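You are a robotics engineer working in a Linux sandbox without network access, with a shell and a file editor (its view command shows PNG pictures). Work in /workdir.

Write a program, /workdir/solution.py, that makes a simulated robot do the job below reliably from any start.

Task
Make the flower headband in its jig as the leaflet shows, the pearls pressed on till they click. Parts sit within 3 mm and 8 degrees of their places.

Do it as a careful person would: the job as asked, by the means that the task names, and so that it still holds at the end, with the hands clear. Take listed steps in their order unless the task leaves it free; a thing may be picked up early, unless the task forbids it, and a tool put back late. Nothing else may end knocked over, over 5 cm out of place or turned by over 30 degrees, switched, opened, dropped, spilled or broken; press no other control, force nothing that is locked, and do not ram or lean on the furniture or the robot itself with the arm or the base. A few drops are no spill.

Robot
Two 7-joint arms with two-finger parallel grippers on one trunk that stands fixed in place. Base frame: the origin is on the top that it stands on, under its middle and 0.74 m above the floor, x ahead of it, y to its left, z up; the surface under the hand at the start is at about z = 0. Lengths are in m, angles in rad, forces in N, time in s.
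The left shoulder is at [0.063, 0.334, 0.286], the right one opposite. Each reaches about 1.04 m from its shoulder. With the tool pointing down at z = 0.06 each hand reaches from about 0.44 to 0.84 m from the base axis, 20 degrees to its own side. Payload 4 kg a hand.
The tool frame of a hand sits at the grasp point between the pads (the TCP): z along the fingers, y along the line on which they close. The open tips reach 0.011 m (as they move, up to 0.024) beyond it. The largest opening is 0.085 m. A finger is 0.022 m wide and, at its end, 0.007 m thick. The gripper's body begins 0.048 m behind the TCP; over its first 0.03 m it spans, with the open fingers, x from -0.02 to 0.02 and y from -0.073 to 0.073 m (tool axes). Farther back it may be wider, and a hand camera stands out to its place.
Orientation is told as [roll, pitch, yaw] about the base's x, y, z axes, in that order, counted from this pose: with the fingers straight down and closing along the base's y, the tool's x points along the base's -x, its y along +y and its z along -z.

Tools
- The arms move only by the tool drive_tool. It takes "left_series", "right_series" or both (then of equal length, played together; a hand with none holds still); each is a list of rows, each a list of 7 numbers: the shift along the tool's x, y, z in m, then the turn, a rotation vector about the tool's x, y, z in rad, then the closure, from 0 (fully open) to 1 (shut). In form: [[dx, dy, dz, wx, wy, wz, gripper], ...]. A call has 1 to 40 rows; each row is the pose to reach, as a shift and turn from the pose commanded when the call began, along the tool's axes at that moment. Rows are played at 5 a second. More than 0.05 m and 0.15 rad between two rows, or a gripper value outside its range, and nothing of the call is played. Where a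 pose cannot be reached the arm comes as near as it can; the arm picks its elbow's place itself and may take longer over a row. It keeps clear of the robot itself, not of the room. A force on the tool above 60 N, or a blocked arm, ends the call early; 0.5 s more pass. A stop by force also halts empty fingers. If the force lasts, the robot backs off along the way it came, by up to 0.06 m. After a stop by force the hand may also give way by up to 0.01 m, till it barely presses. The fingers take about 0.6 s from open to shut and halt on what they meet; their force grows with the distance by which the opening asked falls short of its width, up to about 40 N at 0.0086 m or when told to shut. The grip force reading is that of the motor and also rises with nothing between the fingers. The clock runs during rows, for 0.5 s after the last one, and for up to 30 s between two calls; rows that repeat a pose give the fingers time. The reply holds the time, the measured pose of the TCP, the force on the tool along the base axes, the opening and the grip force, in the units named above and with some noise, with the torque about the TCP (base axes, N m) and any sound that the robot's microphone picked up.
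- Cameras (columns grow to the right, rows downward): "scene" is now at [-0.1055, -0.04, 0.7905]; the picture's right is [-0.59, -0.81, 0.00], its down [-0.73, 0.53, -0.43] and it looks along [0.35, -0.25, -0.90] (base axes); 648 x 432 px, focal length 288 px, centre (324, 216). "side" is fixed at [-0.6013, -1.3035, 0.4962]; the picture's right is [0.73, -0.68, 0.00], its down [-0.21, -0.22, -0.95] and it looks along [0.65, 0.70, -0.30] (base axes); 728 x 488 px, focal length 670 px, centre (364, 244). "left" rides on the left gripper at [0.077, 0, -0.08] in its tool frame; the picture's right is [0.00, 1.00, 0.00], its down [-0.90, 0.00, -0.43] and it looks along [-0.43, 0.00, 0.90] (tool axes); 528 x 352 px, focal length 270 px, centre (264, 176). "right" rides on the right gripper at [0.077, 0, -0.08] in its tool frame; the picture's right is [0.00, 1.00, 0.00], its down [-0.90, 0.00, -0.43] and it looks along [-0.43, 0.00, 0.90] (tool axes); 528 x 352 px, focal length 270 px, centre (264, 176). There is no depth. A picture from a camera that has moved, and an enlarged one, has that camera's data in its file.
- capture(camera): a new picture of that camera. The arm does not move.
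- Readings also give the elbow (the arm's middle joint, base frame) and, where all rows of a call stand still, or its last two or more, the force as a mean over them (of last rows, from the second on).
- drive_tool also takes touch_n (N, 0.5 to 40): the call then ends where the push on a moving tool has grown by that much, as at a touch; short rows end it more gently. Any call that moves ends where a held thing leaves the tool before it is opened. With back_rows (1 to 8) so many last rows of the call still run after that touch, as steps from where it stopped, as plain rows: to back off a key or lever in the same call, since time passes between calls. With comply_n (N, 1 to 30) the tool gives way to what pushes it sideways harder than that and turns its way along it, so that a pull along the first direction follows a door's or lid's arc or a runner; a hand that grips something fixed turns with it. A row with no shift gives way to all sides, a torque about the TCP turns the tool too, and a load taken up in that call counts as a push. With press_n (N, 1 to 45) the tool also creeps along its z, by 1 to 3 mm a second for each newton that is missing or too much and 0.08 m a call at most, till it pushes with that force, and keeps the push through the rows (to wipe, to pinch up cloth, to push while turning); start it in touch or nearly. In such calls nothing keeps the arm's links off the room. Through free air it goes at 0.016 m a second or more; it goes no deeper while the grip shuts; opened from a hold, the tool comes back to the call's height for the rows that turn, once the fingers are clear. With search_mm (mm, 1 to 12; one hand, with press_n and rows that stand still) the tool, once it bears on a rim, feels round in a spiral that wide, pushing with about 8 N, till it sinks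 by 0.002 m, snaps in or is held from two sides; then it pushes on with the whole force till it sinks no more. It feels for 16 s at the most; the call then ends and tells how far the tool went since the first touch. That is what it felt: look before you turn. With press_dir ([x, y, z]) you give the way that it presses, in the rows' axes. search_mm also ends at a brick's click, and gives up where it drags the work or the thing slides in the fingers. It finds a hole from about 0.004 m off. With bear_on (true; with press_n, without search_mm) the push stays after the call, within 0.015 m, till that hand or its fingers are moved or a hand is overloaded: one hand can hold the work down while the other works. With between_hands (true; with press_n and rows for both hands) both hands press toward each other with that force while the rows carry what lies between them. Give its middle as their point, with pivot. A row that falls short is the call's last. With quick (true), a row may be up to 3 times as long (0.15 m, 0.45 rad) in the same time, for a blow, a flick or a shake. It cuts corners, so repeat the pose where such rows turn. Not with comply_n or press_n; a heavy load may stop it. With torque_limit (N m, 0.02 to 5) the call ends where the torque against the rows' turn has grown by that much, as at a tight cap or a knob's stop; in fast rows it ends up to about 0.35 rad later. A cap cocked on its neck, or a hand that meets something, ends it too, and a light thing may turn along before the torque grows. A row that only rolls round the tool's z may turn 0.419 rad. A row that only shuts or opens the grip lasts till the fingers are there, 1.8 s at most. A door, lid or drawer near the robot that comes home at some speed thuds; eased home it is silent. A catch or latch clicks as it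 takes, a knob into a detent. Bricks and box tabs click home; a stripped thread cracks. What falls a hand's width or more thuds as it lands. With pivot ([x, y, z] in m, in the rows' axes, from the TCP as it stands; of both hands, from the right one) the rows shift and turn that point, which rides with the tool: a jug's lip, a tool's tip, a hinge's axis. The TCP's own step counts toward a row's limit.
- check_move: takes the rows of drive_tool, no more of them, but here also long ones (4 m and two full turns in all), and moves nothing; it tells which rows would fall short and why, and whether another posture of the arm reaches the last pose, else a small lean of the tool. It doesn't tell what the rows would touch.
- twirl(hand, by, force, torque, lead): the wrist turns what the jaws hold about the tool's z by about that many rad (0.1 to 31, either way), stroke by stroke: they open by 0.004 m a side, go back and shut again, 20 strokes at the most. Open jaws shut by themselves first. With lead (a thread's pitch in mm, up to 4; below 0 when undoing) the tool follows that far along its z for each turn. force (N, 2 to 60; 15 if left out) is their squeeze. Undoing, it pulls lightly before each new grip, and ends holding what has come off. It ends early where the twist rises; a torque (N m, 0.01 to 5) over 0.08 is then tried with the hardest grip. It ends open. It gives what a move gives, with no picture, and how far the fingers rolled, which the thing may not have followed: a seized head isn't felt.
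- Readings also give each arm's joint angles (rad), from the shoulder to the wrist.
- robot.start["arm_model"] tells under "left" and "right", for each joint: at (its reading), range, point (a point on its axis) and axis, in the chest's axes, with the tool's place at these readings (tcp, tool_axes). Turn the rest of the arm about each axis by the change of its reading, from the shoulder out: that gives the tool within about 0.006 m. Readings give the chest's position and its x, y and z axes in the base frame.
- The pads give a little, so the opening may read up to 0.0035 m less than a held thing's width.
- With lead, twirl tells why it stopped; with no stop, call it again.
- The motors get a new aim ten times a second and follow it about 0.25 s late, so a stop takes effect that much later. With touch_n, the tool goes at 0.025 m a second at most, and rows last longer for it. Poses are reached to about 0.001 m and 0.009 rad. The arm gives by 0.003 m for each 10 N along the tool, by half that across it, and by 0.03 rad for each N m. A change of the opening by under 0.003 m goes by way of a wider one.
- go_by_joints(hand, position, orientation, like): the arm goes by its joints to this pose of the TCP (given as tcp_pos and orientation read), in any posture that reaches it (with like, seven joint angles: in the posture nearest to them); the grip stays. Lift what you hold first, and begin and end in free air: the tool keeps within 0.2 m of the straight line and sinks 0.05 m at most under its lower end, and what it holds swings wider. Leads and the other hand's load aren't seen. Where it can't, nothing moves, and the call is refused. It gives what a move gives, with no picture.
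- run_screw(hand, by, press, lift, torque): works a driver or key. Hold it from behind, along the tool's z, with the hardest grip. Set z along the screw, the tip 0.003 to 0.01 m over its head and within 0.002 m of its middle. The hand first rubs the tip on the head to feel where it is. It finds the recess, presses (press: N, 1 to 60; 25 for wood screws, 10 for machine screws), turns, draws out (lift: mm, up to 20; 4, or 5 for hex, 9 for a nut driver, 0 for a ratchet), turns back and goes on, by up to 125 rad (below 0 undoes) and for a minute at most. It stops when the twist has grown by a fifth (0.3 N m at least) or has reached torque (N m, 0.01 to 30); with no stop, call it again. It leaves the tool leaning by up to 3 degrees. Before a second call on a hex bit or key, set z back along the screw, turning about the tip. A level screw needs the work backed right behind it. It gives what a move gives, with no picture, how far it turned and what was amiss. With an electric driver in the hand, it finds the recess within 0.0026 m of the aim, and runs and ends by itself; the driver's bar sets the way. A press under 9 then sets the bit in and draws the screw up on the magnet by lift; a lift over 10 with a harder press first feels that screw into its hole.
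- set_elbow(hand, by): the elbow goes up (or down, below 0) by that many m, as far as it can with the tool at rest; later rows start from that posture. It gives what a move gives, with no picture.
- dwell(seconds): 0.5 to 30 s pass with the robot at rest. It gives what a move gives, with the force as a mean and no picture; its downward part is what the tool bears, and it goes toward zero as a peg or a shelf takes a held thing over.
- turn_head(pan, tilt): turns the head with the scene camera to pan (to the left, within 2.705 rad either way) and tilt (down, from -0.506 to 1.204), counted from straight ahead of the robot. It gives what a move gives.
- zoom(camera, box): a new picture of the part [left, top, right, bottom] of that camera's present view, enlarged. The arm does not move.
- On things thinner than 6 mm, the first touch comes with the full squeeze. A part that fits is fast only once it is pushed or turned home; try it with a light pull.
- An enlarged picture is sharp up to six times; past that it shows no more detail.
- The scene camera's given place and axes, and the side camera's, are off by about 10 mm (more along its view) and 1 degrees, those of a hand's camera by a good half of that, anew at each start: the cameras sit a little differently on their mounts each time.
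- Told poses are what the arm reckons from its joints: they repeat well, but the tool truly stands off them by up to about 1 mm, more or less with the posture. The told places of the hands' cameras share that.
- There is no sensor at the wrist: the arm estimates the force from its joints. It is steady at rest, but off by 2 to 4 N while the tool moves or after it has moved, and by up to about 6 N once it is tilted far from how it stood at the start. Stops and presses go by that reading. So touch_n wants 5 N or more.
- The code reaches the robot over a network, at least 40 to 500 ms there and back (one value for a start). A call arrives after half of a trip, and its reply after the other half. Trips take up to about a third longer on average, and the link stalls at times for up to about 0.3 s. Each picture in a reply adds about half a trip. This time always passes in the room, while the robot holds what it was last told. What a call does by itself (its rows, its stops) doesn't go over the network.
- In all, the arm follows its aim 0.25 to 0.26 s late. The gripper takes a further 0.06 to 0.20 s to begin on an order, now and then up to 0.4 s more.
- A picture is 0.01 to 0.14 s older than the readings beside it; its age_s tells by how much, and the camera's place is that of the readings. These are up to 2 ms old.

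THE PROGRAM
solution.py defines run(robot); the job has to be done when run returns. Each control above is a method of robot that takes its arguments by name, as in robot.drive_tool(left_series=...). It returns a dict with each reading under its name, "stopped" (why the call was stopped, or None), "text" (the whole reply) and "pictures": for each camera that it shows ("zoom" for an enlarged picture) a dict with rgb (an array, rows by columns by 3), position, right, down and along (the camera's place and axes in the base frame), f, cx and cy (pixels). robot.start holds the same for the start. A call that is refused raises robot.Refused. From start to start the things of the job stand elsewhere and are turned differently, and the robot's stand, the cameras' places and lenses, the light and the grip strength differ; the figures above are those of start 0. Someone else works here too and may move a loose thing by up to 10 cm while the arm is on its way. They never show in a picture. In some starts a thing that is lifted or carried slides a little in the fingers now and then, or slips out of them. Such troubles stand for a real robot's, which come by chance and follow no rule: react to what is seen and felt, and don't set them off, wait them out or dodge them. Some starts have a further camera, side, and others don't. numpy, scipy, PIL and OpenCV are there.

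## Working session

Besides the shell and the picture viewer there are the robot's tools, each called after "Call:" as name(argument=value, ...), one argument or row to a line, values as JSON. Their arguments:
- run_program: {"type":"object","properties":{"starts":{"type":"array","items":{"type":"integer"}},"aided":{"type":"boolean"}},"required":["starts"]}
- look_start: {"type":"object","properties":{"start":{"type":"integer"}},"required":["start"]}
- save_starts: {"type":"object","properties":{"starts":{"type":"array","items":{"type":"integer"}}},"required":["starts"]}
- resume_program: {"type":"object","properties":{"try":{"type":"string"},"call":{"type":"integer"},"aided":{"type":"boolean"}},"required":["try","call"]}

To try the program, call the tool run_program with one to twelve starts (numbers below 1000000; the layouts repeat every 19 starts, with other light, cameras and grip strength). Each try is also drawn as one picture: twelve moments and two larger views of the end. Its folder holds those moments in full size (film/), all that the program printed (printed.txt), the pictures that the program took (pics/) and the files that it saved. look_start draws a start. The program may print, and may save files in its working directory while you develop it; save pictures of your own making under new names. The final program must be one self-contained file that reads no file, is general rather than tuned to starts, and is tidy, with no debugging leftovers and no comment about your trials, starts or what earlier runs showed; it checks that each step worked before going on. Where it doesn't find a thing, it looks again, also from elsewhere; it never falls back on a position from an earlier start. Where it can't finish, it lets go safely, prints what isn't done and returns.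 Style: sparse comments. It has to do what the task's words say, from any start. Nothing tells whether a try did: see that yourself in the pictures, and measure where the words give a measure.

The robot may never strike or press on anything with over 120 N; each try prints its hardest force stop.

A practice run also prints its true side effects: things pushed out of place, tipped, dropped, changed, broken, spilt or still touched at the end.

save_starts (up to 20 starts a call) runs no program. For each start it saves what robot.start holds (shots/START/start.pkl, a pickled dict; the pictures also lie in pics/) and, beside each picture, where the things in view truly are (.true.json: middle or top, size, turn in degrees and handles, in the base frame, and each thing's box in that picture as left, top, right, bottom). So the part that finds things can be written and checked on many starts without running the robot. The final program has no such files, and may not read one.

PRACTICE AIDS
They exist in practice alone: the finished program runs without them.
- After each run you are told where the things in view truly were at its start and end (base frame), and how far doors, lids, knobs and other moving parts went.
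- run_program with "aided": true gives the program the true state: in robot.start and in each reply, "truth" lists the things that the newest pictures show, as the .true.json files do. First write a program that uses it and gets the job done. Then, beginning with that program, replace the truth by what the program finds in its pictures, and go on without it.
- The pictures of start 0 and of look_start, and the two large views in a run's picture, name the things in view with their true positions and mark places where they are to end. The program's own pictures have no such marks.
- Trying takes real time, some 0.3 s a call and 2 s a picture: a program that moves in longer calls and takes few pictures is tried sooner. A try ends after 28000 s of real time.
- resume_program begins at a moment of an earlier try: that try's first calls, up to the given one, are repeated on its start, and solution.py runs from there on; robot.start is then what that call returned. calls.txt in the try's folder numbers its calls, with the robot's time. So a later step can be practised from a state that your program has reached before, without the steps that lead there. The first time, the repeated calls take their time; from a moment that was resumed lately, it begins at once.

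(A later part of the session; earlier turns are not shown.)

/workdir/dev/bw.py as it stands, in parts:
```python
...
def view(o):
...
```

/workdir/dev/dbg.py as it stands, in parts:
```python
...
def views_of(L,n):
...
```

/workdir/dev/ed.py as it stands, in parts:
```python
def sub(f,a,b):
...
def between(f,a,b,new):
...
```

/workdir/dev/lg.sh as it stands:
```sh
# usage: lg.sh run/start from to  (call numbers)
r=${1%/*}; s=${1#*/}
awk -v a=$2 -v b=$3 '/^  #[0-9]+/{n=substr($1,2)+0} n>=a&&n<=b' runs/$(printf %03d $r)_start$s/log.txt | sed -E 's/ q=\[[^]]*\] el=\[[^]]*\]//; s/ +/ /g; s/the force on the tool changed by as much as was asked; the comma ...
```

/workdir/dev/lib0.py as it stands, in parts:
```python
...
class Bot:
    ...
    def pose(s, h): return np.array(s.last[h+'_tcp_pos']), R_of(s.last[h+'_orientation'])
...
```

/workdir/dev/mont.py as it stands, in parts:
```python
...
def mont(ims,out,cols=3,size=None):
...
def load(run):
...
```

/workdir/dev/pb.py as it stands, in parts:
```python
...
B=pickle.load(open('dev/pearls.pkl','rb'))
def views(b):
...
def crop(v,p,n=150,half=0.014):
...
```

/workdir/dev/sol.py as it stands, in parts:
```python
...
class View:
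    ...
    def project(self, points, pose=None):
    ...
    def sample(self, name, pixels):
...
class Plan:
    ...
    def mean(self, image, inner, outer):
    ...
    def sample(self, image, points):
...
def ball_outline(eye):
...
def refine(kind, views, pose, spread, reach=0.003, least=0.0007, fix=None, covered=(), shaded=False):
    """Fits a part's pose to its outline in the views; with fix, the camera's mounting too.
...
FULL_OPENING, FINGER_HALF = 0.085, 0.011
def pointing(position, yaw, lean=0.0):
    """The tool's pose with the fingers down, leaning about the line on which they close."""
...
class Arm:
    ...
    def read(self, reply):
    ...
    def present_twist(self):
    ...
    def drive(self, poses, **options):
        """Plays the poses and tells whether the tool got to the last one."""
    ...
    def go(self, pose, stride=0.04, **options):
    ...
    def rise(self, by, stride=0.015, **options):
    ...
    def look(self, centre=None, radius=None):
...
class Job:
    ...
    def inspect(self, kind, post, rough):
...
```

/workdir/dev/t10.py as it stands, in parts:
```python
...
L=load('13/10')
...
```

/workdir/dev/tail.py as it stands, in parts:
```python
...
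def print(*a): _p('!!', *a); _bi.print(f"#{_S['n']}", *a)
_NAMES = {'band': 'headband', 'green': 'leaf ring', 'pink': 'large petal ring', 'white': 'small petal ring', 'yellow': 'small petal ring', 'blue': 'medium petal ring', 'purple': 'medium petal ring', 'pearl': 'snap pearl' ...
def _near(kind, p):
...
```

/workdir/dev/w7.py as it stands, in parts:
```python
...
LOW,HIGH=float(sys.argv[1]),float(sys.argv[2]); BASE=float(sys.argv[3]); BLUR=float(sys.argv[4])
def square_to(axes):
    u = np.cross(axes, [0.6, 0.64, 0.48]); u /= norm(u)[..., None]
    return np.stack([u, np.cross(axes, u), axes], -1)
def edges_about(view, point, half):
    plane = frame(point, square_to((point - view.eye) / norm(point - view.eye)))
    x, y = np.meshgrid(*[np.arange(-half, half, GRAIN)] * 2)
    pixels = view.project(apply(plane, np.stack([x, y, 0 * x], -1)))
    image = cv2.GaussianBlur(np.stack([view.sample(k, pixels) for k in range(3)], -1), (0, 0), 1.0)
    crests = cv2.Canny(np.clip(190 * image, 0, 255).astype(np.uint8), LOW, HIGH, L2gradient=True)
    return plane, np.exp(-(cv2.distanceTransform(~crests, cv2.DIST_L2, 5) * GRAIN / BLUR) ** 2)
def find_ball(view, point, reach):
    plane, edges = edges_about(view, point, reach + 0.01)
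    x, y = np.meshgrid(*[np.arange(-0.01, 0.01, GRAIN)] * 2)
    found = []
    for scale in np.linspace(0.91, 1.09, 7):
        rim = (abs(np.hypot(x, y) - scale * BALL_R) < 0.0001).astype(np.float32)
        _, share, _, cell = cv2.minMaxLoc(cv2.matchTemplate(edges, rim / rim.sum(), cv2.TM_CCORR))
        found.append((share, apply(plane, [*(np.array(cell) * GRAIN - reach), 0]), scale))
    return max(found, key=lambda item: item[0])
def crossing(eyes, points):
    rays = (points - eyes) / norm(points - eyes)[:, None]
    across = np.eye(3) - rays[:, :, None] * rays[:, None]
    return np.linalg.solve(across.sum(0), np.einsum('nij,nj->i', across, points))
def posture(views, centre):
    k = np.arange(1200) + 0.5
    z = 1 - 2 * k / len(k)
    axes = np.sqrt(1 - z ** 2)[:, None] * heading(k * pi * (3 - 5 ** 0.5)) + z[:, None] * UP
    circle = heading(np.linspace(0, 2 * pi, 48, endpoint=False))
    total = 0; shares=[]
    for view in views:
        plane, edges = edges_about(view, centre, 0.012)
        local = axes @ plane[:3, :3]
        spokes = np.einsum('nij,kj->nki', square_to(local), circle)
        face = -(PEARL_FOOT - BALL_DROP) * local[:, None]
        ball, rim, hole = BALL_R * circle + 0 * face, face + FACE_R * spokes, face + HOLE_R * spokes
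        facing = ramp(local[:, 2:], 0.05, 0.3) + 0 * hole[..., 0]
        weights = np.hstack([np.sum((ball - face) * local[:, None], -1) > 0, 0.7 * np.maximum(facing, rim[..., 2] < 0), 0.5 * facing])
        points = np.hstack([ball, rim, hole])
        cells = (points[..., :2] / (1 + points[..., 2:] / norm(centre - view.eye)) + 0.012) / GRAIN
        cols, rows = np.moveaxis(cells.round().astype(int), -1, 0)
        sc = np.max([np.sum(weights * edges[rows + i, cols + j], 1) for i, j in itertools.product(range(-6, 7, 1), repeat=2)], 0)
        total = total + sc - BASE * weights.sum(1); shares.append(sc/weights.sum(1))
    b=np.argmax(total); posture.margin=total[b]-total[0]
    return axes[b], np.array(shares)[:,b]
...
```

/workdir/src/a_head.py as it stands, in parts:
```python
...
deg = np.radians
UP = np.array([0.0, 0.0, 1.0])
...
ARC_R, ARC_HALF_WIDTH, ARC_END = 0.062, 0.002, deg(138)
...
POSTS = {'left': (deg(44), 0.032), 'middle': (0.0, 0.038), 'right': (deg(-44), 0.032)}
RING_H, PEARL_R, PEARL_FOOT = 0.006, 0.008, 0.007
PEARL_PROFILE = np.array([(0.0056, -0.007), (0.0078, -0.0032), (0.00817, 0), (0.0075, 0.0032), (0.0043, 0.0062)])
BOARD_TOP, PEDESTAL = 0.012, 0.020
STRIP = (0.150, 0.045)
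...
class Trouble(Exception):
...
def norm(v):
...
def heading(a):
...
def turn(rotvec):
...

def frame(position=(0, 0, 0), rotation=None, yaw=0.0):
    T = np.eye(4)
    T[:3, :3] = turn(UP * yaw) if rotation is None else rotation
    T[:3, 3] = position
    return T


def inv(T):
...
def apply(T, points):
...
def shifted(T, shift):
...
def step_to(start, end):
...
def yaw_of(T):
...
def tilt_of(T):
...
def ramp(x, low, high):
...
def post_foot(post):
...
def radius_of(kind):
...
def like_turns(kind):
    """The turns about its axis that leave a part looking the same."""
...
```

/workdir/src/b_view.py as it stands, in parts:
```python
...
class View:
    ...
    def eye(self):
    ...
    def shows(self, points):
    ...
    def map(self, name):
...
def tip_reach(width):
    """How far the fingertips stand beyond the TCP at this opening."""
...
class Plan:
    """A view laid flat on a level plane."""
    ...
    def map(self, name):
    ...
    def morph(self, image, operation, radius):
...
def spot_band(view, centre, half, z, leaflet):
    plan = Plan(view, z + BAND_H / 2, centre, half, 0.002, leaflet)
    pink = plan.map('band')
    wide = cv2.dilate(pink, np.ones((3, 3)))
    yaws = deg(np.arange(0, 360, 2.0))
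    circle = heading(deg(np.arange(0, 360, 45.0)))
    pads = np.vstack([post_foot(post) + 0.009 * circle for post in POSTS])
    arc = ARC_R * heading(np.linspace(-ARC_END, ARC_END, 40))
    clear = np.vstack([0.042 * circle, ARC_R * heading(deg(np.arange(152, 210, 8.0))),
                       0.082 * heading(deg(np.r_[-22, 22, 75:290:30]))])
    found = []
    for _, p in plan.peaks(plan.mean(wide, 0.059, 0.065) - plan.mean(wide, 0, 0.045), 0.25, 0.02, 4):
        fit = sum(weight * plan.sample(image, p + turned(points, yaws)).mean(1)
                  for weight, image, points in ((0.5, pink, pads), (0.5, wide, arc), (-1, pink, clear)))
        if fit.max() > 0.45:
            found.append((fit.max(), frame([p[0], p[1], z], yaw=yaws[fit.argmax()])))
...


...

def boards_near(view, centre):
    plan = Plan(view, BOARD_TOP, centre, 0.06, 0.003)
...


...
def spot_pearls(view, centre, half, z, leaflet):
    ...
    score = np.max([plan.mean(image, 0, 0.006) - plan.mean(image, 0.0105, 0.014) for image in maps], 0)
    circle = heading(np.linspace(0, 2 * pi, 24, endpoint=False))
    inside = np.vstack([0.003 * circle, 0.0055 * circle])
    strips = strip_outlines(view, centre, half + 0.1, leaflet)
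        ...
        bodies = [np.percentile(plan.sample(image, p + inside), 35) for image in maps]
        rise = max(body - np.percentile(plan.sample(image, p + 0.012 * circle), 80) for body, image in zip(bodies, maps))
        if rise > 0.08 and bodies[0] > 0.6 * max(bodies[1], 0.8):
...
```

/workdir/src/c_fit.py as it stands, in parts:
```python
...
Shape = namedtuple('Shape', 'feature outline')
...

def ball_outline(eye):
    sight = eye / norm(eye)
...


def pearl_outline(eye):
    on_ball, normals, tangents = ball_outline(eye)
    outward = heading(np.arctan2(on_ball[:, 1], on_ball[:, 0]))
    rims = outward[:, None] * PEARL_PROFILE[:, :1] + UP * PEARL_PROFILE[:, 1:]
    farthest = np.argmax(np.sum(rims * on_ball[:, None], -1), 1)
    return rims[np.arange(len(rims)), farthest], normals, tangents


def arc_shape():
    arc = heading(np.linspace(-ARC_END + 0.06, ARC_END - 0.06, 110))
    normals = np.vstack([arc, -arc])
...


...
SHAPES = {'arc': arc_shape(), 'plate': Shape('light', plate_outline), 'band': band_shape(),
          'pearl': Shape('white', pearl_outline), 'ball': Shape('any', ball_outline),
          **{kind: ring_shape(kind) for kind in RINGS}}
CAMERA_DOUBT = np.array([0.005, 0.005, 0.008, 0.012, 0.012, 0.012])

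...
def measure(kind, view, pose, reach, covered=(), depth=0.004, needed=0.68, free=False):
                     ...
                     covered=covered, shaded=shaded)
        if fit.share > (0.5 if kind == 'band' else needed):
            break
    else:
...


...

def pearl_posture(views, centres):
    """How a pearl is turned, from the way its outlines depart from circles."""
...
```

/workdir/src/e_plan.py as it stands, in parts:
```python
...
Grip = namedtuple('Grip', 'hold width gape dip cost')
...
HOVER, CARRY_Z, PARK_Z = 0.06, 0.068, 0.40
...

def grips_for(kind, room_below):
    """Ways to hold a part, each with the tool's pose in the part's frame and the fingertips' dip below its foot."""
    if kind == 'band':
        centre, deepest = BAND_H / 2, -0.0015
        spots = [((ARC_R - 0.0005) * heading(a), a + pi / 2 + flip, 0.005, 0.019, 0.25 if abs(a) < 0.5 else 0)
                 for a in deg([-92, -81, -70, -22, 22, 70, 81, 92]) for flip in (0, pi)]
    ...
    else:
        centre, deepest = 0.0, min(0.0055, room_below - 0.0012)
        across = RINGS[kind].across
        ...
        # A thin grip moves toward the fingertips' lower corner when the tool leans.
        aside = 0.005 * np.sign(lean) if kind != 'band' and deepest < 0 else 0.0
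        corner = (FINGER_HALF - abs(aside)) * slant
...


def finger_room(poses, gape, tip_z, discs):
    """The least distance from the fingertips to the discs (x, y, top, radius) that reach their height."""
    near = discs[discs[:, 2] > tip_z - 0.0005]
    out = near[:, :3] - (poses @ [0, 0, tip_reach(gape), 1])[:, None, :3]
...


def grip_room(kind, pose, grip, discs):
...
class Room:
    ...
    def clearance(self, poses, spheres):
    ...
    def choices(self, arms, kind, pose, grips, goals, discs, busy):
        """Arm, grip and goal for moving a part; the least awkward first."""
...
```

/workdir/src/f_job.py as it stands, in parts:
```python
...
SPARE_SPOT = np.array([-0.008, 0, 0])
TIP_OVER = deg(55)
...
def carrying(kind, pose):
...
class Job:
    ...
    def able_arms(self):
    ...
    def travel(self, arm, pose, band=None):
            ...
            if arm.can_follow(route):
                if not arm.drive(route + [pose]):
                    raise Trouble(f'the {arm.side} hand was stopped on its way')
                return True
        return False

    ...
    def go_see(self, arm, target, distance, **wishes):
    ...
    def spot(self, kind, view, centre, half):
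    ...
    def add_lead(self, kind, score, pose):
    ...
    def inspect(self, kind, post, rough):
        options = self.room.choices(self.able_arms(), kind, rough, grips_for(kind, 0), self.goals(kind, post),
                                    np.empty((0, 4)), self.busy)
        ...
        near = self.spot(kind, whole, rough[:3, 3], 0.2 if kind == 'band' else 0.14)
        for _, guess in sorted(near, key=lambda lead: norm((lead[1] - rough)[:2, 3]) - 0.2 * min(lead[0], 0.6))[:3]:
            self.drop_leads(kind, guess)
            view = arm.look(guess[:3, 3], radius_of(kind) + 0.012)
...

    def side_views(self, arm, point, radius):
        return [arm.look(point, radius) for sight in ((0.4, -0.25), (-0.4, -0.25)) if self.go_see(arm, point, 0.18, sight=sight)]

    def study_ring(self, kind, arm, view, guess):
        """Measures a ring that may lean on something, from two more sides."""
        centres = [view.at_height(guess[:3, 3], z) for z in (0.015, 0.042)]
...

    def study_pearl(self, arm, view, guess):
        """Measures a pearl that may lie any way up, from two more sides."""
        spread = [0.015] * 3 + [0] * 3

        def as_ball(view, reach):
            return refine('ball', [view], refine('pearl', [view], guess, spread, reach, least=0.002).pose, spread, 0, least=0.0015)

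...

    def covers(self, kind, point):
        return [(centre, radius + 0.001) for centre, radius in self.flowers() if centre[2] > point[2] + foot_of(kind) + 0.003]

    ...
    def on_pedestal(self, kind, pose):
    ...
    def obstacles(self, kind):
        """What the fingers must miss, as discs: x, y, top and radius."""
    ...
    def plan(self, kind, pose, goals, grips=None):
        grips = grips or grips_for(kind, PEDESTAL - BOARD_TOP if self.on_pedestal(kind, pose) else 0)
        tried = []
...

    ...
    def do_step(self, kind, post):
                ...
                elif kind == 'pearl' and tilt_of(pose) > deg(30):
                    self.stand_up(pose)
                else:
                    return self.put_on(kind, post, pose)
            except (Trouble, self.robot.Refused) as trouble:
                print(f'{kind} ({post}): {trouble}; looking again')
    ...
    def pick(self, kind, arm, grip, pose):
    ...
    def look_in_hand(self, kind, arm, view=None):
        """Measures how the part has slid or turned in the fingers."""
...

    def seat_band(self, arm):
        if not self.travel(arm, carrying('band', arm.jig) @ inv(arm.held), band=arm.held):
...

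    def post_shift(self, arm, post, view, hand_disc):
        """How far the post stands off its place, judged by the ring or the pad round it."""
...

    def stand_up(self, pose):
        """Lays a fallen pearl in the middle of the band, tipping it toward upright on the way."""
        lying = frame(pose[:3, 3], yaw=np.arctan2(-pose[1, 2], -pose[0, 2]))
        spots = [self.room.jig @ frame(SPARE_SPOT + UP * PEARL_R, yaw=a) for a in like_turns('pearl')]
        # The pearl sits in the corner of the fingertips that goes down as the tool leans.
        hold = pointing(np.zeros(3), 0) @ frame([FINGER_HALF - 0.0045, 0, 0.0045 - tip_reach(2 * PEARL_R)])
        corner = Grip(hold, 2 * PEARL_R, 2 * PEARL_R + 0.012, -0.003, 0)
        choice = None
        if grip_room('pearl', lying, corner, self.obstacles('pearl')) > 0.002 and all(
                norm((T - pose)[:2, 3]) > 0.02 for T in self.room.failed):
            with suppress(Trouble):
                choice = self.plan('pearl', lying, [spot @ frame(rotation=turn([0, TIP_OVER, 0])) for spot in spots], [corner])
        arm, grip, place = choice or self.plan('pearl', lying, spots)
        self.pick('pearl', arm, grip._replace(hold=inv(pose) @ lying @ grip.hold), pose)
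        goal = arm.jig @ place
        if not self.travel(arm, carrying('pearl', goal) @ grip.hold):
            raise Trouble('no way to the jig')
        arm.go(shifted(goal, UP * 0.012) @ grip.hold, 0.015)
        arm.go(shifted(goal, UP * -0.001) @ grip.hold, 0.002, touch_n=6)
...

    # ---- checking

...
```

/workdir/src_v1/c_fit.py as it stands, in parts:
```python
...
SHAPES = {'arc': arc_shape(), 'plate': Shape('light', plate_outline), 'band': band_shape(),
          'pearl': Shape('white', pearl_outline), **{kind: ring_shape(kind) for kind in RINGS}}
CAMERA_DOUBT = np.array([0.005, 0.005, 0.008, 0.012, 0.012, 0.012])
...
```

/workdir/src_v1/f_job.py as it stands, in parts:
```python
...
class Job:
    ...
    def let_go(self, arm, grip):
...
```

```bash
cd /workdir && export OMP_NUM_THREADS=1 && cat > dev/w8.py <<'E'
import sys; sys.argv=['',8,16,.6,.0003]
from w7 import *
import warnings; warnings.simplefilter('ignore')
T=[];F=[]
for i,b in enumerate(B):
    v=views(b)[0]; s,p,sc=find_ball(v,b['guess'][:3,3],0.005)
    px=v.project(p+0.9*ball_outline(v.eye-p)[0][None]*np.array([.4,.6,.8,1])[:,None,None])
    w,l=v.sample('white',px),v.sample('light',px); rgb=np.stack([v.sample(k,px)**2 for k in range(3)],-1)
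    warm=np.median((rgb[...,0]-rgb[...,2])/rgb.mean(-1))
    if b['truth'] or s>0.6: (T if b['truth'] else F).append((i,s,np.median(w/l),np.median(l),warm))
T=np.array(T);F=np.array(F)
print(np.percentile(T[:,1:],[0,2,10,50,90,100],axis=0)); print(len(F)); print(F[np.argsort(F[:,4])])
E
python3 dev/w8.py | paste - - - | cut -c1-200; grep -h "grasp pearl" runs/016_*/log.txt | grep -v "tilt=0$" | sed -E 's/.*grasp pearl//; s/p=\[[^]]*\] yaw=[-0-9.]+//; s/ d=\[[^]]*\] \[[^]]*\]//; s/ +/ /g' | cut -c1-120 | awk 'NR%2==0' | head -24
```

```text
[[0.52 0.62 0.94 0.  ]	 [0.62 0.7  1.03 0.  ]	 [0.64 0.74 1.13 0.04]
 [0.8  0.8  1.26 0.13]	 [0.93 0.93 1.44 0.17]	 [0.94 1.   1.59 0.25]]
28	[[238.     0.83   0.98   1.46   0.01]	 [220.     0.64   0.97   1.08   0.01]
 [216.     0.64   0.98   1.28   0.01]	 [187.     0.72   0.96   1.2    0.03]	 [142.     0.61   0.94   0.96   0.04]
 [203.     0.7    0.91   1.26   0.06]	 [111.     0.86   0.88   1.24   0.07]	 [286.     0.63   0.88   1.27   0.08]
 [132.     0.89   0.86   1.25   0.09]	 [109.     0.6    0.86   1.28   0.09]	 [313.     0.84   0.86   1.3    0.09]
 [ 77.     0.83   0.85   1.24   0.1 ]	 [140.     0.67   0.84   1.     0.1 ]	 [299.     0.85   0.84   1.16   0.11]
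 [245.     0.73   0.82   1.02   0.12]	 [165.     0.64   0.75   0.82   0.17]	 [211.     0.61   0.59   0.98   0.23]
 [284.     0.64   0.64   0.86   0.24]	 [300.     0.87   0.59   1.21   0.28]	 [ 61.     0.91   0.56   0.93   0.29]
 [239.     0.91   0.46   1.12   0.36]	 [314.     0.88   0.44   1.13   0.37]	 [210.     0.73   0.15   1.     0.39]
 [ 44.     0.62   0.15   1.06   0.41]	 [188.     0.7    0.     0.55   1.07]	 [189.     0.73   0.     0.47   1.08]
 [112.     0.72   0.     0.46   1.22]	 [133.     0.64   0.     0.56   1.22]]	
 tilt=95.0 shares=[1.0, 1.0, 1.0] | truth d=[ 0.46 0.77 -0.74] yaw=-113.0 tilt=100
 tilt=70.0 shares=[0.69, 0.69, 0.64] | truth d=[-0.17 1.7 -0.05] yaw=163.0 tilt=96
 tilt=0.0 shares=[0.85, 0.85, 0.86] | truth d=[-1.62 0.08 0. ] yaw=146.0 tilt=133
 tilt=95.0 shares=[1.0, 1.0, 1.0] | truth d=[-0.46 0.74 -0.67] yaw=-133.0 tilt=96
 tilt=100.0 shares=[1.0, 1.0, 1.0] | truth d=[-0.8 -0.35 -0.54] yaw=37.0 tilt=96
 tilt=135.0 shares=[1.0, 1.0, 0.99] | truth d=[ 0.45 -1.24 2.51] yaw=58.0 tilt=133
 tilt=95.0 shares=[0.99, 0.99, 0.99] | truth d=[-0.2 0.65 -0.8 ] yaw=-131.0 tilt=96
 tilt=95.0 shares=[0.94, 0.94, 0.94] | truth d=[-0.32 1.41 -1.84] yaw=-132.0 tilt=100
 tilt=95.0 shares=[0.94, 0.94, 0.94] | truth d=[-0.02 0.66 -1.92] yaw=-137.0 tilt=100
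 tilt=95.0 shares=[1.0, 1.0, 1.0] | truth d=[ 0.38 0.44 -0.97] yaw=-154.0 tilt=96
 tilt=90.0 shares=[0.93, 0.93, 0.94] | truth d=[-0.29 0.67 -1.85] yaw=-161.0 tilt=96
 tilt=90.0 shares=[0.93, 0.93, 0.92] | truth d=[-0.75 0.21 -0.82] yaw=-161.0 tilt=96
 tilt=90.0 shares=[0.94, 0.94, 0.96] | truth d=[-0.17 0.25 -1.81] yaw=-161.0 tilt=96
 tilt=130.0 shares=[1.0, 1.0, 1.0] | truth d=[-0.72 0.29 1.98] yaw=102.0 tilt=133
 tilt=130.0 shares=[1.0, 1.0, 1.0] | truth d=[-1.93 0.14 2.4 ] yaw=104.0 tilt=133
 tilt=130.0 shares=[1.0, 1.0, 0.99] | truth d=[-2.62 0.31 3.69] yaw=105.0 tilt=133
 tilt=135.0 shares=[0.99, 1.0, 0.99] | truth d=[ 0.02 0.64 -0.16] yaw=-65.0 tilt=96
 tilt=0.0 shares=[0.83, 0.83, 0.86] | truth d=[-2.15 0.57 0. ] yaw=-87.0 tilt=133
```

```bash
cd /workdir && export OMP_NUM_THREADS=1 && cp -r src src_v4 && PYTHONPATH=dev python3 - <<'E'
from ed import *
import inspect,ed
print(inspect.getsource(ed))
E
grep -n "green" runs/016_start27/printed.txt | cut -c1-140 | head -30
```

```text
def sub(f,a,b):
    f='src/'+f; s=open(f).read(); assert s.count(a)==1,(f,a,s.count(a)); open(f,'w').write(s.replace(a,b))
def between(f,a,b,new):
    f='src/'+f; s=open(f).read(); i=s.index(a); j=s.index(b,i) if b else len(s); open(f,'w').write(s[:i]+new+s[j:])

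5:#186 FAULT green middle late
6:#189 green (middle): it slipped out of the fingers; looking again
8:#245 found green at [111.1   28.6   -1.27] tilt 16 (true 16, off [ 1.67 -0.44 -0.27])
9:#257 green (middle): it slipped out of the fingers; looking again
10:#276 found green at [35.39 -5.4  10.31] tilt 17 (true 16, off [ 1.94 -0.41 -0.69])
11:#282 dragged green at [35.39 -5.4  10.31] tilt 17 (true 16, off [ 1.94 -0.41  0.31]) way [-1. -0. -0.]
12:#300 found green at [34.87 -5.19  9.74] tilt 16 (true 16, off [ 1.43 -0.2  -1.26])
13:#307 green (middle): the fingers met something; looking again
14:#325 found green at [34.93 -5.5  10.25] tilt 16 (true 16, off [ 1.49 -0.51  0.25])
15:#337 green (middle): the fingers did not get it; looking again
17:#376 found green at [32.75 -2.71  9.12] tilt 15 (true 15, off [ 1.31 -0.72 -0.88])
18:#382 dragged green at [32.75 -2.71  9.12] tilt 15 (true 13, off [ 2.31 -0.72  0.12]) way [-1. -0. -0.]
19:#400 found green at [31.8  -2.57  8.44] tilt 12 (true 13, off [ 1.36 -0.58 -0.56])
20:#406 dragged green at [31.8  -2.57  8.44] tilt 12 (true 13, off [ 1.36  0.42 -0.56]) way [-0.97 -0.26 -0.  ]
21:#424 found green at [31.48 -2.8   8.83] tilt 13 (true 13, off [ 1.04  0.19 -0.17])
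22:#433 green (middle): the fingers did not get it; looking again
26:#537 found green at [28.47  0.88  8.61] tilt 12 (true 13, off [ 1.03 -0.13 -0.39])
27:#543 dragged green at [28.47  0.88  8.61] tilt 12 (true 11, off [ 4.03 -1.13  0.61]) way [-1. -0. -0.]
28:#564 found green at [22.52  3.55  3.  ] tilt 0 (true 0, off [2.08 0.54 0.  ])
29:#570 dragged green at [22.52  3.55  3.  ] tilt 0 (true 0, off [18.08  4.54  0.  ]) way [-0.97 -0.26 -0.  ]
33:#636 found green at [ 5.38 -1.06  3.  ] tilt 0 (true 0, off [ 1.95 -0.06  0.  ])
34:#645 green (middle): the fingers did not get it; looking again
35:#666 found green at [ 4.92 -7.5   3.  ] tilt 0 (true 0, off [ 2.48 -0.51  0.  ])
36:#675 green (middle): the fingers did not get it; looking again
38:#717 found green at [ 1.12 -9.21  3.  ] tilt 0 (true 0, off [ 1.68 -0.22  0.  ])
39:#728 dragged green at [ 1.12 -9.21  3.  ] tilt 0 (true 0, off [ -3.32 -14.22   0.  ]) way [0.26 0.97 0.  ]
41:#773 found green at [5.12 6.69 3.  ] tilt 0 (true 0, off [ 0.68 -0.32  0.  ])
42:#783 green (middle): the fingers did not get it; looking again
44:#825 found green at [6.64 2.69 3.  ] tilt 0 (true 0, off [ 0.2  -0.31  0.  ])
45:#831 dragged green at [6.64 2.69 3.  ] tilt 0 (true 0, off [17.2  -0.31  0.  ]) way [-1. -0. -0.]
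```

```bash
cd /workdir && sh dev/lg.sh 16/27 636 646 190; sh dev/lg.sh 16/27 666 676 190 | grep -v err=; sh dev/lg.sh 16/27 773 784 190 | grep -v err=; grep -A1 "^== green" runs/016_start27/log.txt | head -3; grep -m3 -A14 "plan" runs/016_start27/log.txt | grep -c x
```

```text
 #636 pic 195 right inspect
 fit1960 inspect green p=[ 276.95 -376.06 17. ] yaw=15.1 tilt=0.0 d=[-0.03 0.42 0 ] [ 0. 0 0.01] shares=[1.0, 1.0, 1.0] | truth d=[ 1.95 -0.06 2. ] yaw=-30.0 tilt=0
!! found green at [ 5.38 -1.06 3. ] tilt 0 (true 0, off [ 1.95 -0.06 0. ])
 plan right lean=6 hold=[ 0.91 2.81 19.75] w=0.0533 twist=8->-50
 #639 t=844.3 r n=13 p=[ 274.4 -376.3 97.4] w=65.1 F=[-0.7, 1.6, -0.5] 
 #640 pic 196 right grasp
 fit1961 grasp green p=[ 276.91 -376.61 15. ] yaw=105.2 tilt=0.0 d=[-0.52 0.18 0. ] [0 0. 0.04] shares=[0.96, 0.97, 0.96] | truth d=[ 1.91 -0.61 0. ] yaw=-30.0 tilt=0
 #641 t=846.0 r n=3 p=[ 273.7 -376.8 67.3] w=65.1 F=[-1.0, 0.6, -1.1] 
 err=[-0.34 -0.14 -0.18] [ 0.1 0.21 -0.11]
 #642 t=847.3 r n=3 p=[ 273.4 -376.8 55.7] w=65.1 F=[-0.6, 2.8, -1.1] 
 err=[-0.64 -0.14 0.22] [ 0.1 0.21 -0.11]
 #643 t=849.2 r n=6 p=[ 273.9 -376.7 37.2] w=64.9 F=[-0.4, 0.9, 1.6] {'touch_n': 8} 
 err=[-0.14 -0.04 -0.28] [-0.17 -0.19 0.01]
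 #644 t=851.2 r n=3 p=[ 274.9 -376.1 40.3] w=46.9 F=[-0.3, 4.1, 8.9] 
 #645 t=853.7 r n=3 p=[ 274.9 -375.9 41.2] w=65.6 F=[-0.1, 1.8, -0.6] 
!! green (middle): the fingers did not get it; looking again
 #646 t=855.6 r n=6 p=[ 274.3 -376.1 97.9] w=65.6 F=[-0.9, 0.0, -2.8] 
 err=[0.26 0.56 0.42] [ 0.15 -0.19 -0.22]
 #666 pic 204 right inspect
 fit1968 inspect green p=[ 276.48 -382.51 17. ] yaw=13.8 tilt=0.0 d=[ 0.65 0.42 0 ] [0 0 0.06] shares=[1.0, 1.0, 1.0] | truth d=[ 2.48 -0.51 2. ] yaw=-31.0 tilt=0
!! found green at [ 4.92 -7.5 3. ] tilt 0 (true 0, off [ 2.48 -0.51 0. ])
 plan right lean=12 hold=[-0.6 -0.44 20.55] w=0.0533 twist=-21->-38
 #669 t=876.6 r n=3 p=[ 275.5 -382. 97.7] w=65.1 F=[0.1, 2.3, -0.7] 
 #670 pic 205 right grasp
 fit1969 grasp green p=[ 275.64 -382.51 15. ] yaw=-76.3 tilt=0.0 d=[-0.2 -0.81 0 ] [ 0. 0 -0.03] shares=[1.0, 1.0, 1.0] | truth d=[ 1.64 -0.51 0 ] yaw=-31.0 tilt=0
 #671 t=878.4 r n=3 p=[ 275.4 -381.5 68.7] w=65.1 F=[-0.3, 0.8, -0.7] 
 #672 t=879.7 r n=3 p=[ 274.9 -382.5 56.6] w=65.1 F=[-1.0, 2.4, -0.9] 
 #673 t=881.6 r n=6 p=[ 275.7 -382.7 38.1] w=65.1 F=[-0.1, 0.8, -1.8] {'touch_n': 8} 
 #674 t=883.6 r n=3 p=[ 276.1 -382.4 41.5] w=44.4 F=[-0.5, 1.4, 0.2] stopped in row 3 (right hand): the held thing left the tool; the commanded pose is now the measured one 
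 #675 t=885.1 r n=3 p=[ 276.1 -382.4 41.5] w=65.6 F=[-1.0, 1.4, -0.6] 
!! green (middle): the fingers did not get it; looking again
 #676 t=886.8 r n=5 p=[ 275.8 -382.2 102.2] w=65.6 F=[-0.8, -0.2, -0.9] 
 #773 pic 235 right inspect
 fit1997 inspect green p=[ 276.68 -368.32 15.39] yaw=12.9 tilt=0.0 d=[ 0.21 0.87 -1.61] [0 0 0.02] shares=[1.0, 1.0, 1.0] | truth d=[ 0.68 -0.32 0.39] yaw=-32.0 tilt=0
!! found green at [5.12 6.69 3. ] tilt 0 (true 0, off [ 0.68 -0.32 0. ])
 plan right lean=12 hold=[ 0.23 -0.71 20.55] w=0.0533 twist=32->61
 #776 t=1021.3 r n=11 p=[ 279.3 -324.5 119.5] w=66.0 F=[0.6, 0.5, -1.6] 
 #777 t=1024.2 r n=11 p=[ 276.5 -368.4 98.7] w=66.0 F=[-0.2, 2.4, -1.3] 
 #778 pic 236 right grasp
 fit1998 grasp green p=[ 277.24 -368.07 15. ] yaw=-77.1 tilt=0.0 d=[-0.12 0.6 0 ] [0. 0. 0.07] shares=[0.99, 1.0, 1.0] | truth d=[ 1.24 -0.07 0 ] yaw=-32.0 tilt=0
 #779 t=1026.0 r n=3 p=[ 276.4 -368.4 67.9] w=66.0 F=[0.3, 0.0, -0.1] 
 #780 t=1027.3 r n=3 p=[ 277. -369.3 56.4] w=66.0 F=[-1.0, 1.1, 0.4] 
 #781 t=1029.2 r n=6 p=[ 276.7 -367.8 38. ] w=66.0 F=[-0.6, 1.0, 0.4] {'touch_n': 8} 
 #782 t=1031.8 r n=3 p=[ 277. -367.8 42.1] w=44.0 F=[-0.9, 0.0, 0.9] stopped in row 3 (right hand): the held thing left the tool; the commanded pose is now the measured one 
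 #783 t=1033.5 r n=3 p=[ 277. -367.8 42. ] w=66.0 F=[-1.5, -0.1, 0.6] 
!! green (middle): the fingers did not get it; looking again
 #784 t=1035.2 r n=5 p=[ 276.8 -367.5 101.9] w=66.0 F=[0.2, 0.3, -0.3] 
== green middle t=233.8 call=172 leads [(1.2, 238, -636)]
  #174 t=237.7 r n=11 p=[ 227.8 -602.8  144.4] w=84.7 F=[-1.8, 2.9, -0.8] q=[-0.64  0.29  0.47  2.16 -0.19  0.73 -0.08] el=[ 0.15 -0.41  0.69]   
0
```

```bash
cd /workdir && export OMP_NUM_THREADS=1 && PYTHONPATH=dev python3 - <<'E'
from ed import *
# ---- head
sub('a_head.py',"""PEARL_PROFILE = np.array([(0.0056, -0.007), (0.0078, -0.0032), (0.00817, 0), (0.0075, 0.0032), (0.0043, 0.0062)])
""","""PEARL_PROFILE = np.array([(0.006, -0.007), (0.0078, -0.004), (0.00817, -0.0006), (0.0074, 0.0029), (0.0048, 0.0058), (0, 0.007)])
# Roughly, a pearl is a ball with a flat cut off it, and the hole in that.
BALL_R, BALL_DROP, FLAT_R, HOLE_R = 0.0082, 0.0011, 0.0059, 0.0028
""")
sub('a_head.py',"""def frame(position""",'''def square_to(axes):
    """Rotations that have these z axes."""
    u = np.cross(axes, [0.6, 0.64, 0.48])
    u /= norm(u)[..., None]
    return np.stack([u, np.cross(axes, u), axes], -1)


def circle(count):
    return heading(np.linspace(0, 2 * pi, count, endpoint=False))


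def frame(position''')
# ---- view
sub('b_view.py',"""    circle = heading(deg(np.arange(0, 360, 45.0)))
    pads = np.vstack([post_foot(post) + 0.009 * circle for post in POSTS])""","""    pads = np.vstack([post_foot(post) + 0.009 * circle(8) for post in POSTS])""")
sub('b_view.py',"0.042 * circle,","0.042 * circle(8),")
sub('b_view.py',"""    circle = heading(np.linspace(0, 2 * pi, 24, endpoint=False))
    inside = np.vstack([0.003 * circle, 0.0055 * circle])""","""    inside, outside = np.vstack([0.003 * circle(24), 0.0055 * circle(24)]), 0.012 * circle(24)""")
sub('b_view.py',"p + 0.012 * circle)","p + outside)")
sub('b_view.py',"""def boards_near(""",'''def band_outline():
    return np.vstack([ARC_R * heading(np.linspace(-ARC_END, ARC_END, 50))] + [post_foot(post) + 0.012 * circle(10) for post in POSTS])


def bare_spots(view, band):
    """Poses near the band's in which it would lie on the bare table."""
    plan = Plan(view, 0, band[:3, 3], 0.22, 0.002)
    light = plan.map('light')
    bare = (plan.map('white') > 0.8 * light) & (abs(light - 0.9) < 0.45) & view.shows(plan.points)
    bare |= plan.morph(plan.map('band'), cv2.MORPH_DILATE, 0.008) > 0.3
    roomy = plan.mean(bare, 0, 0.014)
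    spots = [shifted(band @ frame(yaw=yaw), d * way) for yaw in deg([0, 45, -45, 90, -90]) for d in (0.04, 0.08) for way in circle(8)]
    return [spot for spot in spots if plan.sample(roomy, apply(spot, band_outline())).min() > 0.9]


def boards_near(''')
# ---- fit
between('c_fit.py',"def ball_outline(eye):","def arc_shape():",'''def pearl_outline(eye):
    axes = square_to(eye / norm(eye))
    normals = circle(72) @ axes.T
    grazing = normals + axes[:, 2] * PEARL_R / norm(eye)
    rims = heading(np.arctan2(grazing[:, 1], grazing[:, 0]))[:, None] * PEARL_PROFILE[:, :1] + UP * PEARL_PROFILE[:, 1:]
    farthest = np.argmax(np.sum(rims * grazing[:, None], -1), 1)
    return rims[np.arange(len(rims)), farthest], normals, np.cross(axes[:, 2], normals)


''')
sub('c_fit.py',"""Shape('white', pearl_outline), 'ball': Shape('any', ball_outline),
          **{""","""Shape('white', pearl_outline), **{""")
sub('c_fit.py',"""        if fit.share > (0.5 if kind == 'band' else needed):
""","""        if fit.share > (0.5 if kind == 'band' else needed) and norm((fit.pose - pose)[:3, 3]) < 0.008 + 2 * depth:
""")
between('c_fit.py',"def pearl_posture(",None,'''def edges_about(view, point, half):
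    """A plane through the point, square to the line of sight, and a map of how near an edge each spot on it is."""
    plane = frame(point, square_to((point - view.eye) / norm(point - view.eye)))
    x, y = np.meshgrid(*[np.arange(-half, half, GRAIN)] * 2)
    pixels = view.project(apply(plane, np.stack([x, y, 0 * x], -1)))
    image = cv2.GaussianBlur(np.stack([view.sample(k, pixels) for k in range(3)], -1), (0, 0), 1.0)
    edges = cv2.Canny(np.clip(190 * image, 0, 255).astype(np.uint8), 8, 16, L2gradient=True)
    return plane, np.exp(-np.minimum(cv2.distanceTransform(~edges, cv2.DIST_L2, 5) * GRAIN / 0.0003, 5) ** 2)


def find_ball(view, point, reach):
    """The centre of a pale ball of a pearl's size near the point, or None."""
    plane, edges = edges_about(view, point, reach + 0.01)
    radii = np.hypot(*np.meshgrid(*[np.arange(-0.01, 0.01, GRAIN)] * 2))
    found = []
    for scale in np.linspace(0.91, 1.09, 7):
        rim = (abs(radii - scale * BALL_R) < 0.0001).astype(np.float32)
        _, share, _, cell = cv2.minMaxLoc(cv2.matchTemplate(edges, rim / rim.sum(), cv2.TM_CCORR))
        found.append((share, scale, apply(plane, [*(np.array(cell) * GRAIN - reach), 0])))
    share, scale, centre = max(found, key=lambda item: item[0])
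    body = view.project(centre + np.vstack([r * circle(24) for r in (0.003, 0.005, 0.007)]) @ plane[:3, :3].T)
    pale = np.median(view.sample('white', body) / (view.sample('light', body) + 1e-6)) > 0.5
    return view.eye + (centre - view.eye) / scale if share > 0.58 and pale else None


def pearl_support(view, centre, axes):
    """For each way that a pearl's top may point: how much of its ball, flat and hole would show, and how much does."""
    plane, edges = edges_about(view, centre, 0.012)
    axes = axes @ plane[:3, :3]
    spokes, middle = np.einsum('nij,kj->nki', square_to(axes), circle(48)), (BALL_DROP - PEARL_FOOT) * axes[:, None]
    ball, flat, hole = BALL_R * circle(48) + 0 * middle, middle + FLAT_R * spokes, middle + HOLE_R * spokes
    facing = np.tile(ramp(axes[:, 2:], 0.05, 0.3), 48)
    uncut = np.sum((ball - middle) * axes[:, None], -1) > 0
    weights = np.hstack([uncut, 0.7 * np.maximum(facing, flat[..., 2] < 0), 0.5 * facing])
    points = np.hstack([ball, flat, hole])
    cells = (points[..., :2] / (1 + points[..., 2:] / norm(centre - view.eye)) + 0.012) / GRAIN
    cols, rows = np.moveaxis(cells.round().astype(int), -1, 0)
    shifts = itertools.product(range(-6, 7), repeat=2)
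    return weights.sum(1), np.max([np.sum(weights * edges[rows + i, cols + j], 1) for i, j in shifts], 0)


def pearl_posture(views, centre):
    """The pose of a pearl that may lie any way up, or None if the views don't agree on one."""
    sightings = [(view, find_ball(view, centre, 0.012)) for view in views]
    sightings = [(view, point) for view, point in sightings if point is not None]
    if len(sightings) < 2:
        return None
    rays = np.array([(point - view.eye) / norm(point - view.eye) for view, point in sightings])
    across = np.eye(3) - 0.999 * rays[:, :, None] * rays[:, None]
    centre = np.linalg.solve(across.sum(0), sum(A @ point for A, (_, point) in zip(across, sightings)))
    heights = np.linspace(1, -1, 1200)
    axes = np.sqrt(1 - heights ** 2)[:, None] * heading(2.4 * np.arange(len(heights))) + heights[:, None] * UP
    due, shown = np.mean([pearl_support(view, centre, axes) for view, _ in sightings], 0)
    # A slight tilt hardly shows, and a pearl doesn't rest at one.
    best = np.argmax(shown - 0.6 * due + 2.5 * (heights == 1))
    return frame(centre + BALL_DROP * axes[best], square_to(axes[best])) if shown[best] > 0.7 * due[best] else None
''')
sub('c_fit.py',"CAMERA_DOUBT =","GRAIN = 0.000125\nCAMERA_DOUBT =")
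# ---- plan
sub('e_plan.py',"def grips_for(kind, room_below):","def grips_for(kind, raised=False):")
sub('e_plan.py',"centre, deepest = 0.0, min(0.0055, room_below - 0.0012)","centre, deepest = 0.0, 0.0055 if raised else 0.0002")
sub('e_plan.py',"if kind != 'band' and deepest < 0 else 0.0","if kind != 'band' and deepest < 0.002 else 0.0")
sub('e_plan.py',"discs[:, 2] > tip_z - 0.0005]","discs[:, 2] > tip_z + 0.001]")
sub('e_plan.py',"""def finger_room(""",'''def tipping_grip(lean):
    """Holds a lying pearl in the corner of the fingertips that goes down as the tool leans further."""
    aside = 0.0065 + 0.006 * min(lean, 0)
    depth = min(0.0045, (0.0071 + (FINGER_HALF + aside) * np.sin(lean)) / np.cos(lean))
    hold = pointing(np.zeros(3), 0, lean) @ frame([aside, 0, depth - tip_reach(2 * PEARL_R)])
    return Grip(hold, 2 * PEARL_R, 2 * PEARL_R + 0.012, 0.0, 0)


def finger_room(''')
# ---- job
s=open('src/f_job.py').read().replace("grips_for(kind, 0)","grips_for(kind)"); open('src/f_job.py','w').write(s)
sub('f_job.py',"grips_for(kind, PEDESTAL - BOARD_TOP if self.on_pedestal(kind, pose) else 0)","grips_for(kind, self.on_pedestal(kind, pose))")
sub('f_job.py',"""                if not arm.drive(route + [pose]):
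                    raise Trouble(f'the {arm.side} hand was stopped on its way')
                return True
""","""                return arm.drive(route + [pose])
""")
sub('f_job.py',"""- 0.2 * min(lead[0], 0.6))[:3]:
            self.drop_leads""","""- 0.2 * min(lead[0], 0.6))[:4]:
            if norm(step_to(whole.hand[0], arm.pose)) > 0.02:
                break
            self.drop_leads""")
between('f_job.py',"    def side_views(","    def study_ring(",'''    def side_views(self, arm, point, radius):
        twists = np.copysign(1, arm.present_twist()) * np.array([2.1, 0, -2.1])
        return [arm.look(point, radius) for twist in twists if self.go_see(arm, point, 0.19, sight=(0, 0), twist=twist)]

''')
sub('f_job.py',"lean on something, from two more sides.","lean on something, from all sides.")
between('f_job.py',"    def study_pearl(","    def covers(",'''    def study_pearl(self, arm, view, guess):
        centre = find_ball(view, guess[:3, 3], 0.005)
        return None if centre is None else pearl_posture([view] + self.side_views(arm, centre, 0.025), centre)

''')
sub('f_job.py',"""                    self.stand_up(pose)
""","""                    self.stand_up(pose)
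                elif kind == 'band' and missed > 1:
                    self.bring_nearer(pose)
""")
sub('f_job.py',"""        if kind == 'band':
            self.seat_band(arm)
""","""        if kind == 'band':
            self.lay(kind, arm, arm.jig)
""")
between('f_job.py',"    def seat_band(","    def post_shift(",'''    def lay(self, kind, arm, goal):
        if not self.travel(arm, carrying(kind, goal) @ inv(arm.held), band=arm.held if kind == 'band' else None):
            raise Trouble('no way to its place')
        if kind == 'band':
            self.look_in_hand(kind, arm)
        seat = goal @ inv(arm.held)
        for height in (0.028, 0.018):
            arm.go(shifted(seat, UP * height), 0.01)
        arm.go(shifted(seat, UP * 0.0005), 0.002, touch_n=7)
        arm.let_go()
        arm.rise(HOVER)

    def relay(self, kind, pose, arm, grip, place):
        """Moves a part to where it is to be taken up again."""
        self.pick(kind, arm, grip, pose)
        self.whereabouts = arm.jig @ place
        self.lay(kind, arm, self.whereabouts)
        self.add_lead(kind, np.inf, frame(self.whereabouts[:3, 3], yaw=yaw_of(self.whereabouts)))

    def bring_nearer(self, pose):
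        """Lays the band where a hand can take it in a grip that also reaches the jig."""
        discs, grips = self.obstacles('band'), grips_for('band')
        spots = [spot for spot in bare_spots(self.busy.look(), pose)
                 if norm((spot - self.room.jig)[:2, 3]) > 0.22
                 and self.room.clearance(spot[None], np.array([[0, 0, 0, radius_of('band')]]))[0] > 0
                 and len(self.room.choices(self.able_arms(), 'band', spot, grips, [self.room.jig], discs, None)) > 5]
        self.relay('band', pose, *self.plan('band', pose, spots or [pose]))

''')
between('f_job.py',"    def stand_up(","    # ---- checking",'''    def stand_up(self, pose):
        """Lays a fallen pearl in the middle of the band, tipping it toward upright on the way."""
        lying = frame(apply(pose, -BALL_DROP * UP), yaw=np.arctan2(-pose[1, 2], -pose[0, 2]))
        spots = [frame(apply(self.room.jig, SPARE_SPOT + UP * 0.0072), yaw=yaw_of(lying) + a) for a in like_turns('pearl')]
        untried = all(norm((T - pose)[:2, 3]) > 0.02 for T in self.room.failed)
        for lean in deg([-12, 0, 12, -18, 18, 24]):
            grip, tip = tipping_grip(lean), frame(rotation=turn([0, min(TIP_OVER - lean, tilt_of(pose)), 0]))
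            if untried and grip_room('pearl', lying, grip, self.obstacles('pearl')) > 0.002:
                with suppress(Trouble):
                    arm, grip, place = self.plan('pearl', lying, [spot @ tip for spot in spots], [grip])
                    break
        else:
            # Lying across its present line, it may be in better reach.
            arm, grip, place = self.plan('pearl', lying, spots[5:8] + spots[17:20])
        as_seen = inv(lying) @ pose
        self.relay('pearl', pose, arm, grip._replace(hold=inv(as_seen) @ grip.hold), place @ as_seen)

''')
E
sed -i "s/'ball': 'snap pearl'/'ball': 'snap pearl'/" dev/tail.py; sh dev/build.sh && cat > dev/w9.py <<'E'
from pb import *
import sys
for i,b in enumerate(B):
    V=views(b); t=b['truth']
    if len(V)<3 or (t and t['tilt'] in (96,100) and i%3): continue
    c=find_ball(V[0],b['guess'][:3,3],0.005); P=None if c is None else pearl_posture(V,c)
    if P is None:
        if t: print(i,t['tilt'],'NONE',c is None,end='; ')
    else: print(i,t and t['tilt'],round(np.degrees(tilt_of(P))),(round(norm(P[:3,3]-t['centre'])*1000,1) if t else 'FALSE'),end='; ')
E
python3 dev/w9.py; cat dev/u2.py | head -30
```

```text
3 96 99 1.2; 6 96 99 1.3; 9 96 99 3.2; 10 60 58 0.8; 11 62 0 0.8; 12 63 0 0.3; 13 63 64 1.0; 14 64 64 1.0; 15 66 64 0.6; 16 65 64 1.0; 17 65 64 1.2; 18 66 0 0.3; 21 96 94 1.9; 22 0 0 1.2; 23 0 0 0.9; 24 0 0 1.1; 25 0 0 0.2; 26 0 0 0.4; 27 0 0 0.5; 28 0 0 0.5; 29 0 0 0.5; 30 0 0 0.4; 31 0 0 0.3; 32 0 0 0.4; 33 0 0 0.4; 34 0 0 1.2; 35 0 0 1.6; 36 0 0 1.5; 39 96 96 1.1; 42 96 96 1.1; 54 96 95 0.7; 55 0 0 0.8; 63 0 0 0.9; 79 0 0 0.6; 96 0 0 1.3; 99 96 94 1.2; 101 133 134 0.9; 102 96 97 1.3; 103 0 0 1.0; 105 96 95 1.4; 134 133 135 1.3; 135 138 NONE True; 138 96 94 1.3; 139 0 0 1.2; 141 133 134 0.4; 151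 133 134 0.7; 153 0 0 1.2; 154 133 135 1.0; 155 133 136 1.8; 156 133 133 1.8; 159 0 0 1.4; 160 180 0 1.9; 171 180 180 1.2; 190 0 0 1.1; 191 0 0 0.9; 192 0 93 2.4; 194 133 133 1.6; 195 133 134 1.1; 197 133 136 0.7; 198 180 180 1.2; 201 96 95 1.8; 202 0 0 1.3; 214 180 180 1.1; 240 133 134 1.2; 243 100 99 0.9; 249 100 101 1.4; 252 100 103 0.6; 255 96 95 1.0; 258 96 98 1.1; 261 96 97 0.8; 263 0 0 0.6; 272 133 132 0.5; 273 96 93 0.5; 274 133 132 0.5; 276 133 135 0.6; 278 0 0 0.5; 279 96 95 0.7; 280 0 0 0.5; 288 0 0 0.5; 292 133 133 1.5; 293 137 138 0.9; 294 105 107 0.3; 295 133 132 1.0; 303 96 97 2.4; from bw import *
for o in B:
    if o['who']!='look_in_hand' or o['kind']=='band': continue
    v=view(o); k=o['kind']; tool=v.hand[0]; pose=o['pose']
    tn=0.1*(k!='pearl')
    f=refine(k,[v],pose,[.004]*3+[tn]*3,.006,covered=o['a'][1])
    f=refine(k,[v],f.pose,[.004]*3+[tn]*3,0,covered=o['a'][1],shaded=True)
    R=tool[:3,:3]; d=R.T@(f.pose-pose)[:3,3]; s=R.T@(pose[:3,3]-v.eye); s/=norm(s); perp=np.cross([0,1,0],s)
    rv=np.degrees(R.T@pose[:3,:3]@step_to(pose,f.pose)[3:])
    tr=R.T@(np.array(o['truth']['centre'])-pose[:3,3]); od=R.T@(o['out'][0]-pose)[:3,3]
    print(f"{o['id']:9} {k:6} sh={f.share:.2f} along={d@s*1e3:5.1f} perp={d@perp*1e3:5.1f} y={d[1]*1e3:5.1f} rot={rv.round(1)} | out along={od@s*1e3:5.1f} | truth along={tr@s*1e3:5.1f} perp={tr@perp*1e3:5.1f} tilt={o['truth']['tilt']}")
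```

```bash
cd /workdir && export OMP_NUM_THREADS=1 && cat > dev/x1.py <<'E'
from dbg import *
import sol
OLD=np.array([(0.0056, -0.007), (0.0078, -0.0032), (0.00817, 0), (0.0075, 0.0032), (0.0043, 0.0062)]); NEW=sol.PEARL_PROFILE
R={}
for s in (0,1,2,3,4,5,6,7,9,11,12,13,14,15,16,17,18):
    try: L=load(f'14/{s}')
    except Exception: continue
    for n,F in enumerate(L['fits']):
        if F['kind']!='pearl' or F['who'] not in('grasp','look_in_hand','observe') or not F['out'][1]: continue
        v=views_of(L,n)[0]; tr=[t for t in L['log'][F['views'][0][0]][3]['truth'] if t['name']=='snap pearl']
        t=min(tr,key=lambda t:norm(np.array(t['centre'])-F['out'][0][:3,3]))
        if t['tilt']>5: continue
        row=[]
        for P in (OLD,NEW):
            sol.PEARL_PROFILE=P
            f=refine('pearl',[v],F['out'][0],[.004]*3+[0]*3,0.001,shaded=True,covered=F['a'][1])
            d=f.pose[:3,3]-t['centre']; out=(f.pose[:3,3]-v.eye)*(1,1,0); out/=norm(out)
            row+=[f.share,d[2]*1e3,d@out*1e3]
        R.setdefault(F['who'],[]).append(row)
for k,r in R.items(): print(k,len(r),np.mean(r,0),np.std(r,0))
E
python3 dev/x1.py; python3 - <<'E'
import sys; sys.path.insert(0,'dev')
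from pb import *
ims=[]
for i in (192,160,135,11):
    for v in views(B[i]): ims.append(crop(v,np.array(B[i]['truth']['centre']),260)[0])
mont(ims,'dev/a.png',6)
E
```

```text
grasp 31 [ 1.   -0.23 -0.51  1.   -0.25 -0.18] [0.01 0.33 0.46 0.01 0.31 0.46]
look_in_hand 30 [ 0.91 -1.04  0.23  0.9  -0.99  0.65] [0.06 0.66 0.88 0.07 0.8  0.96]
```

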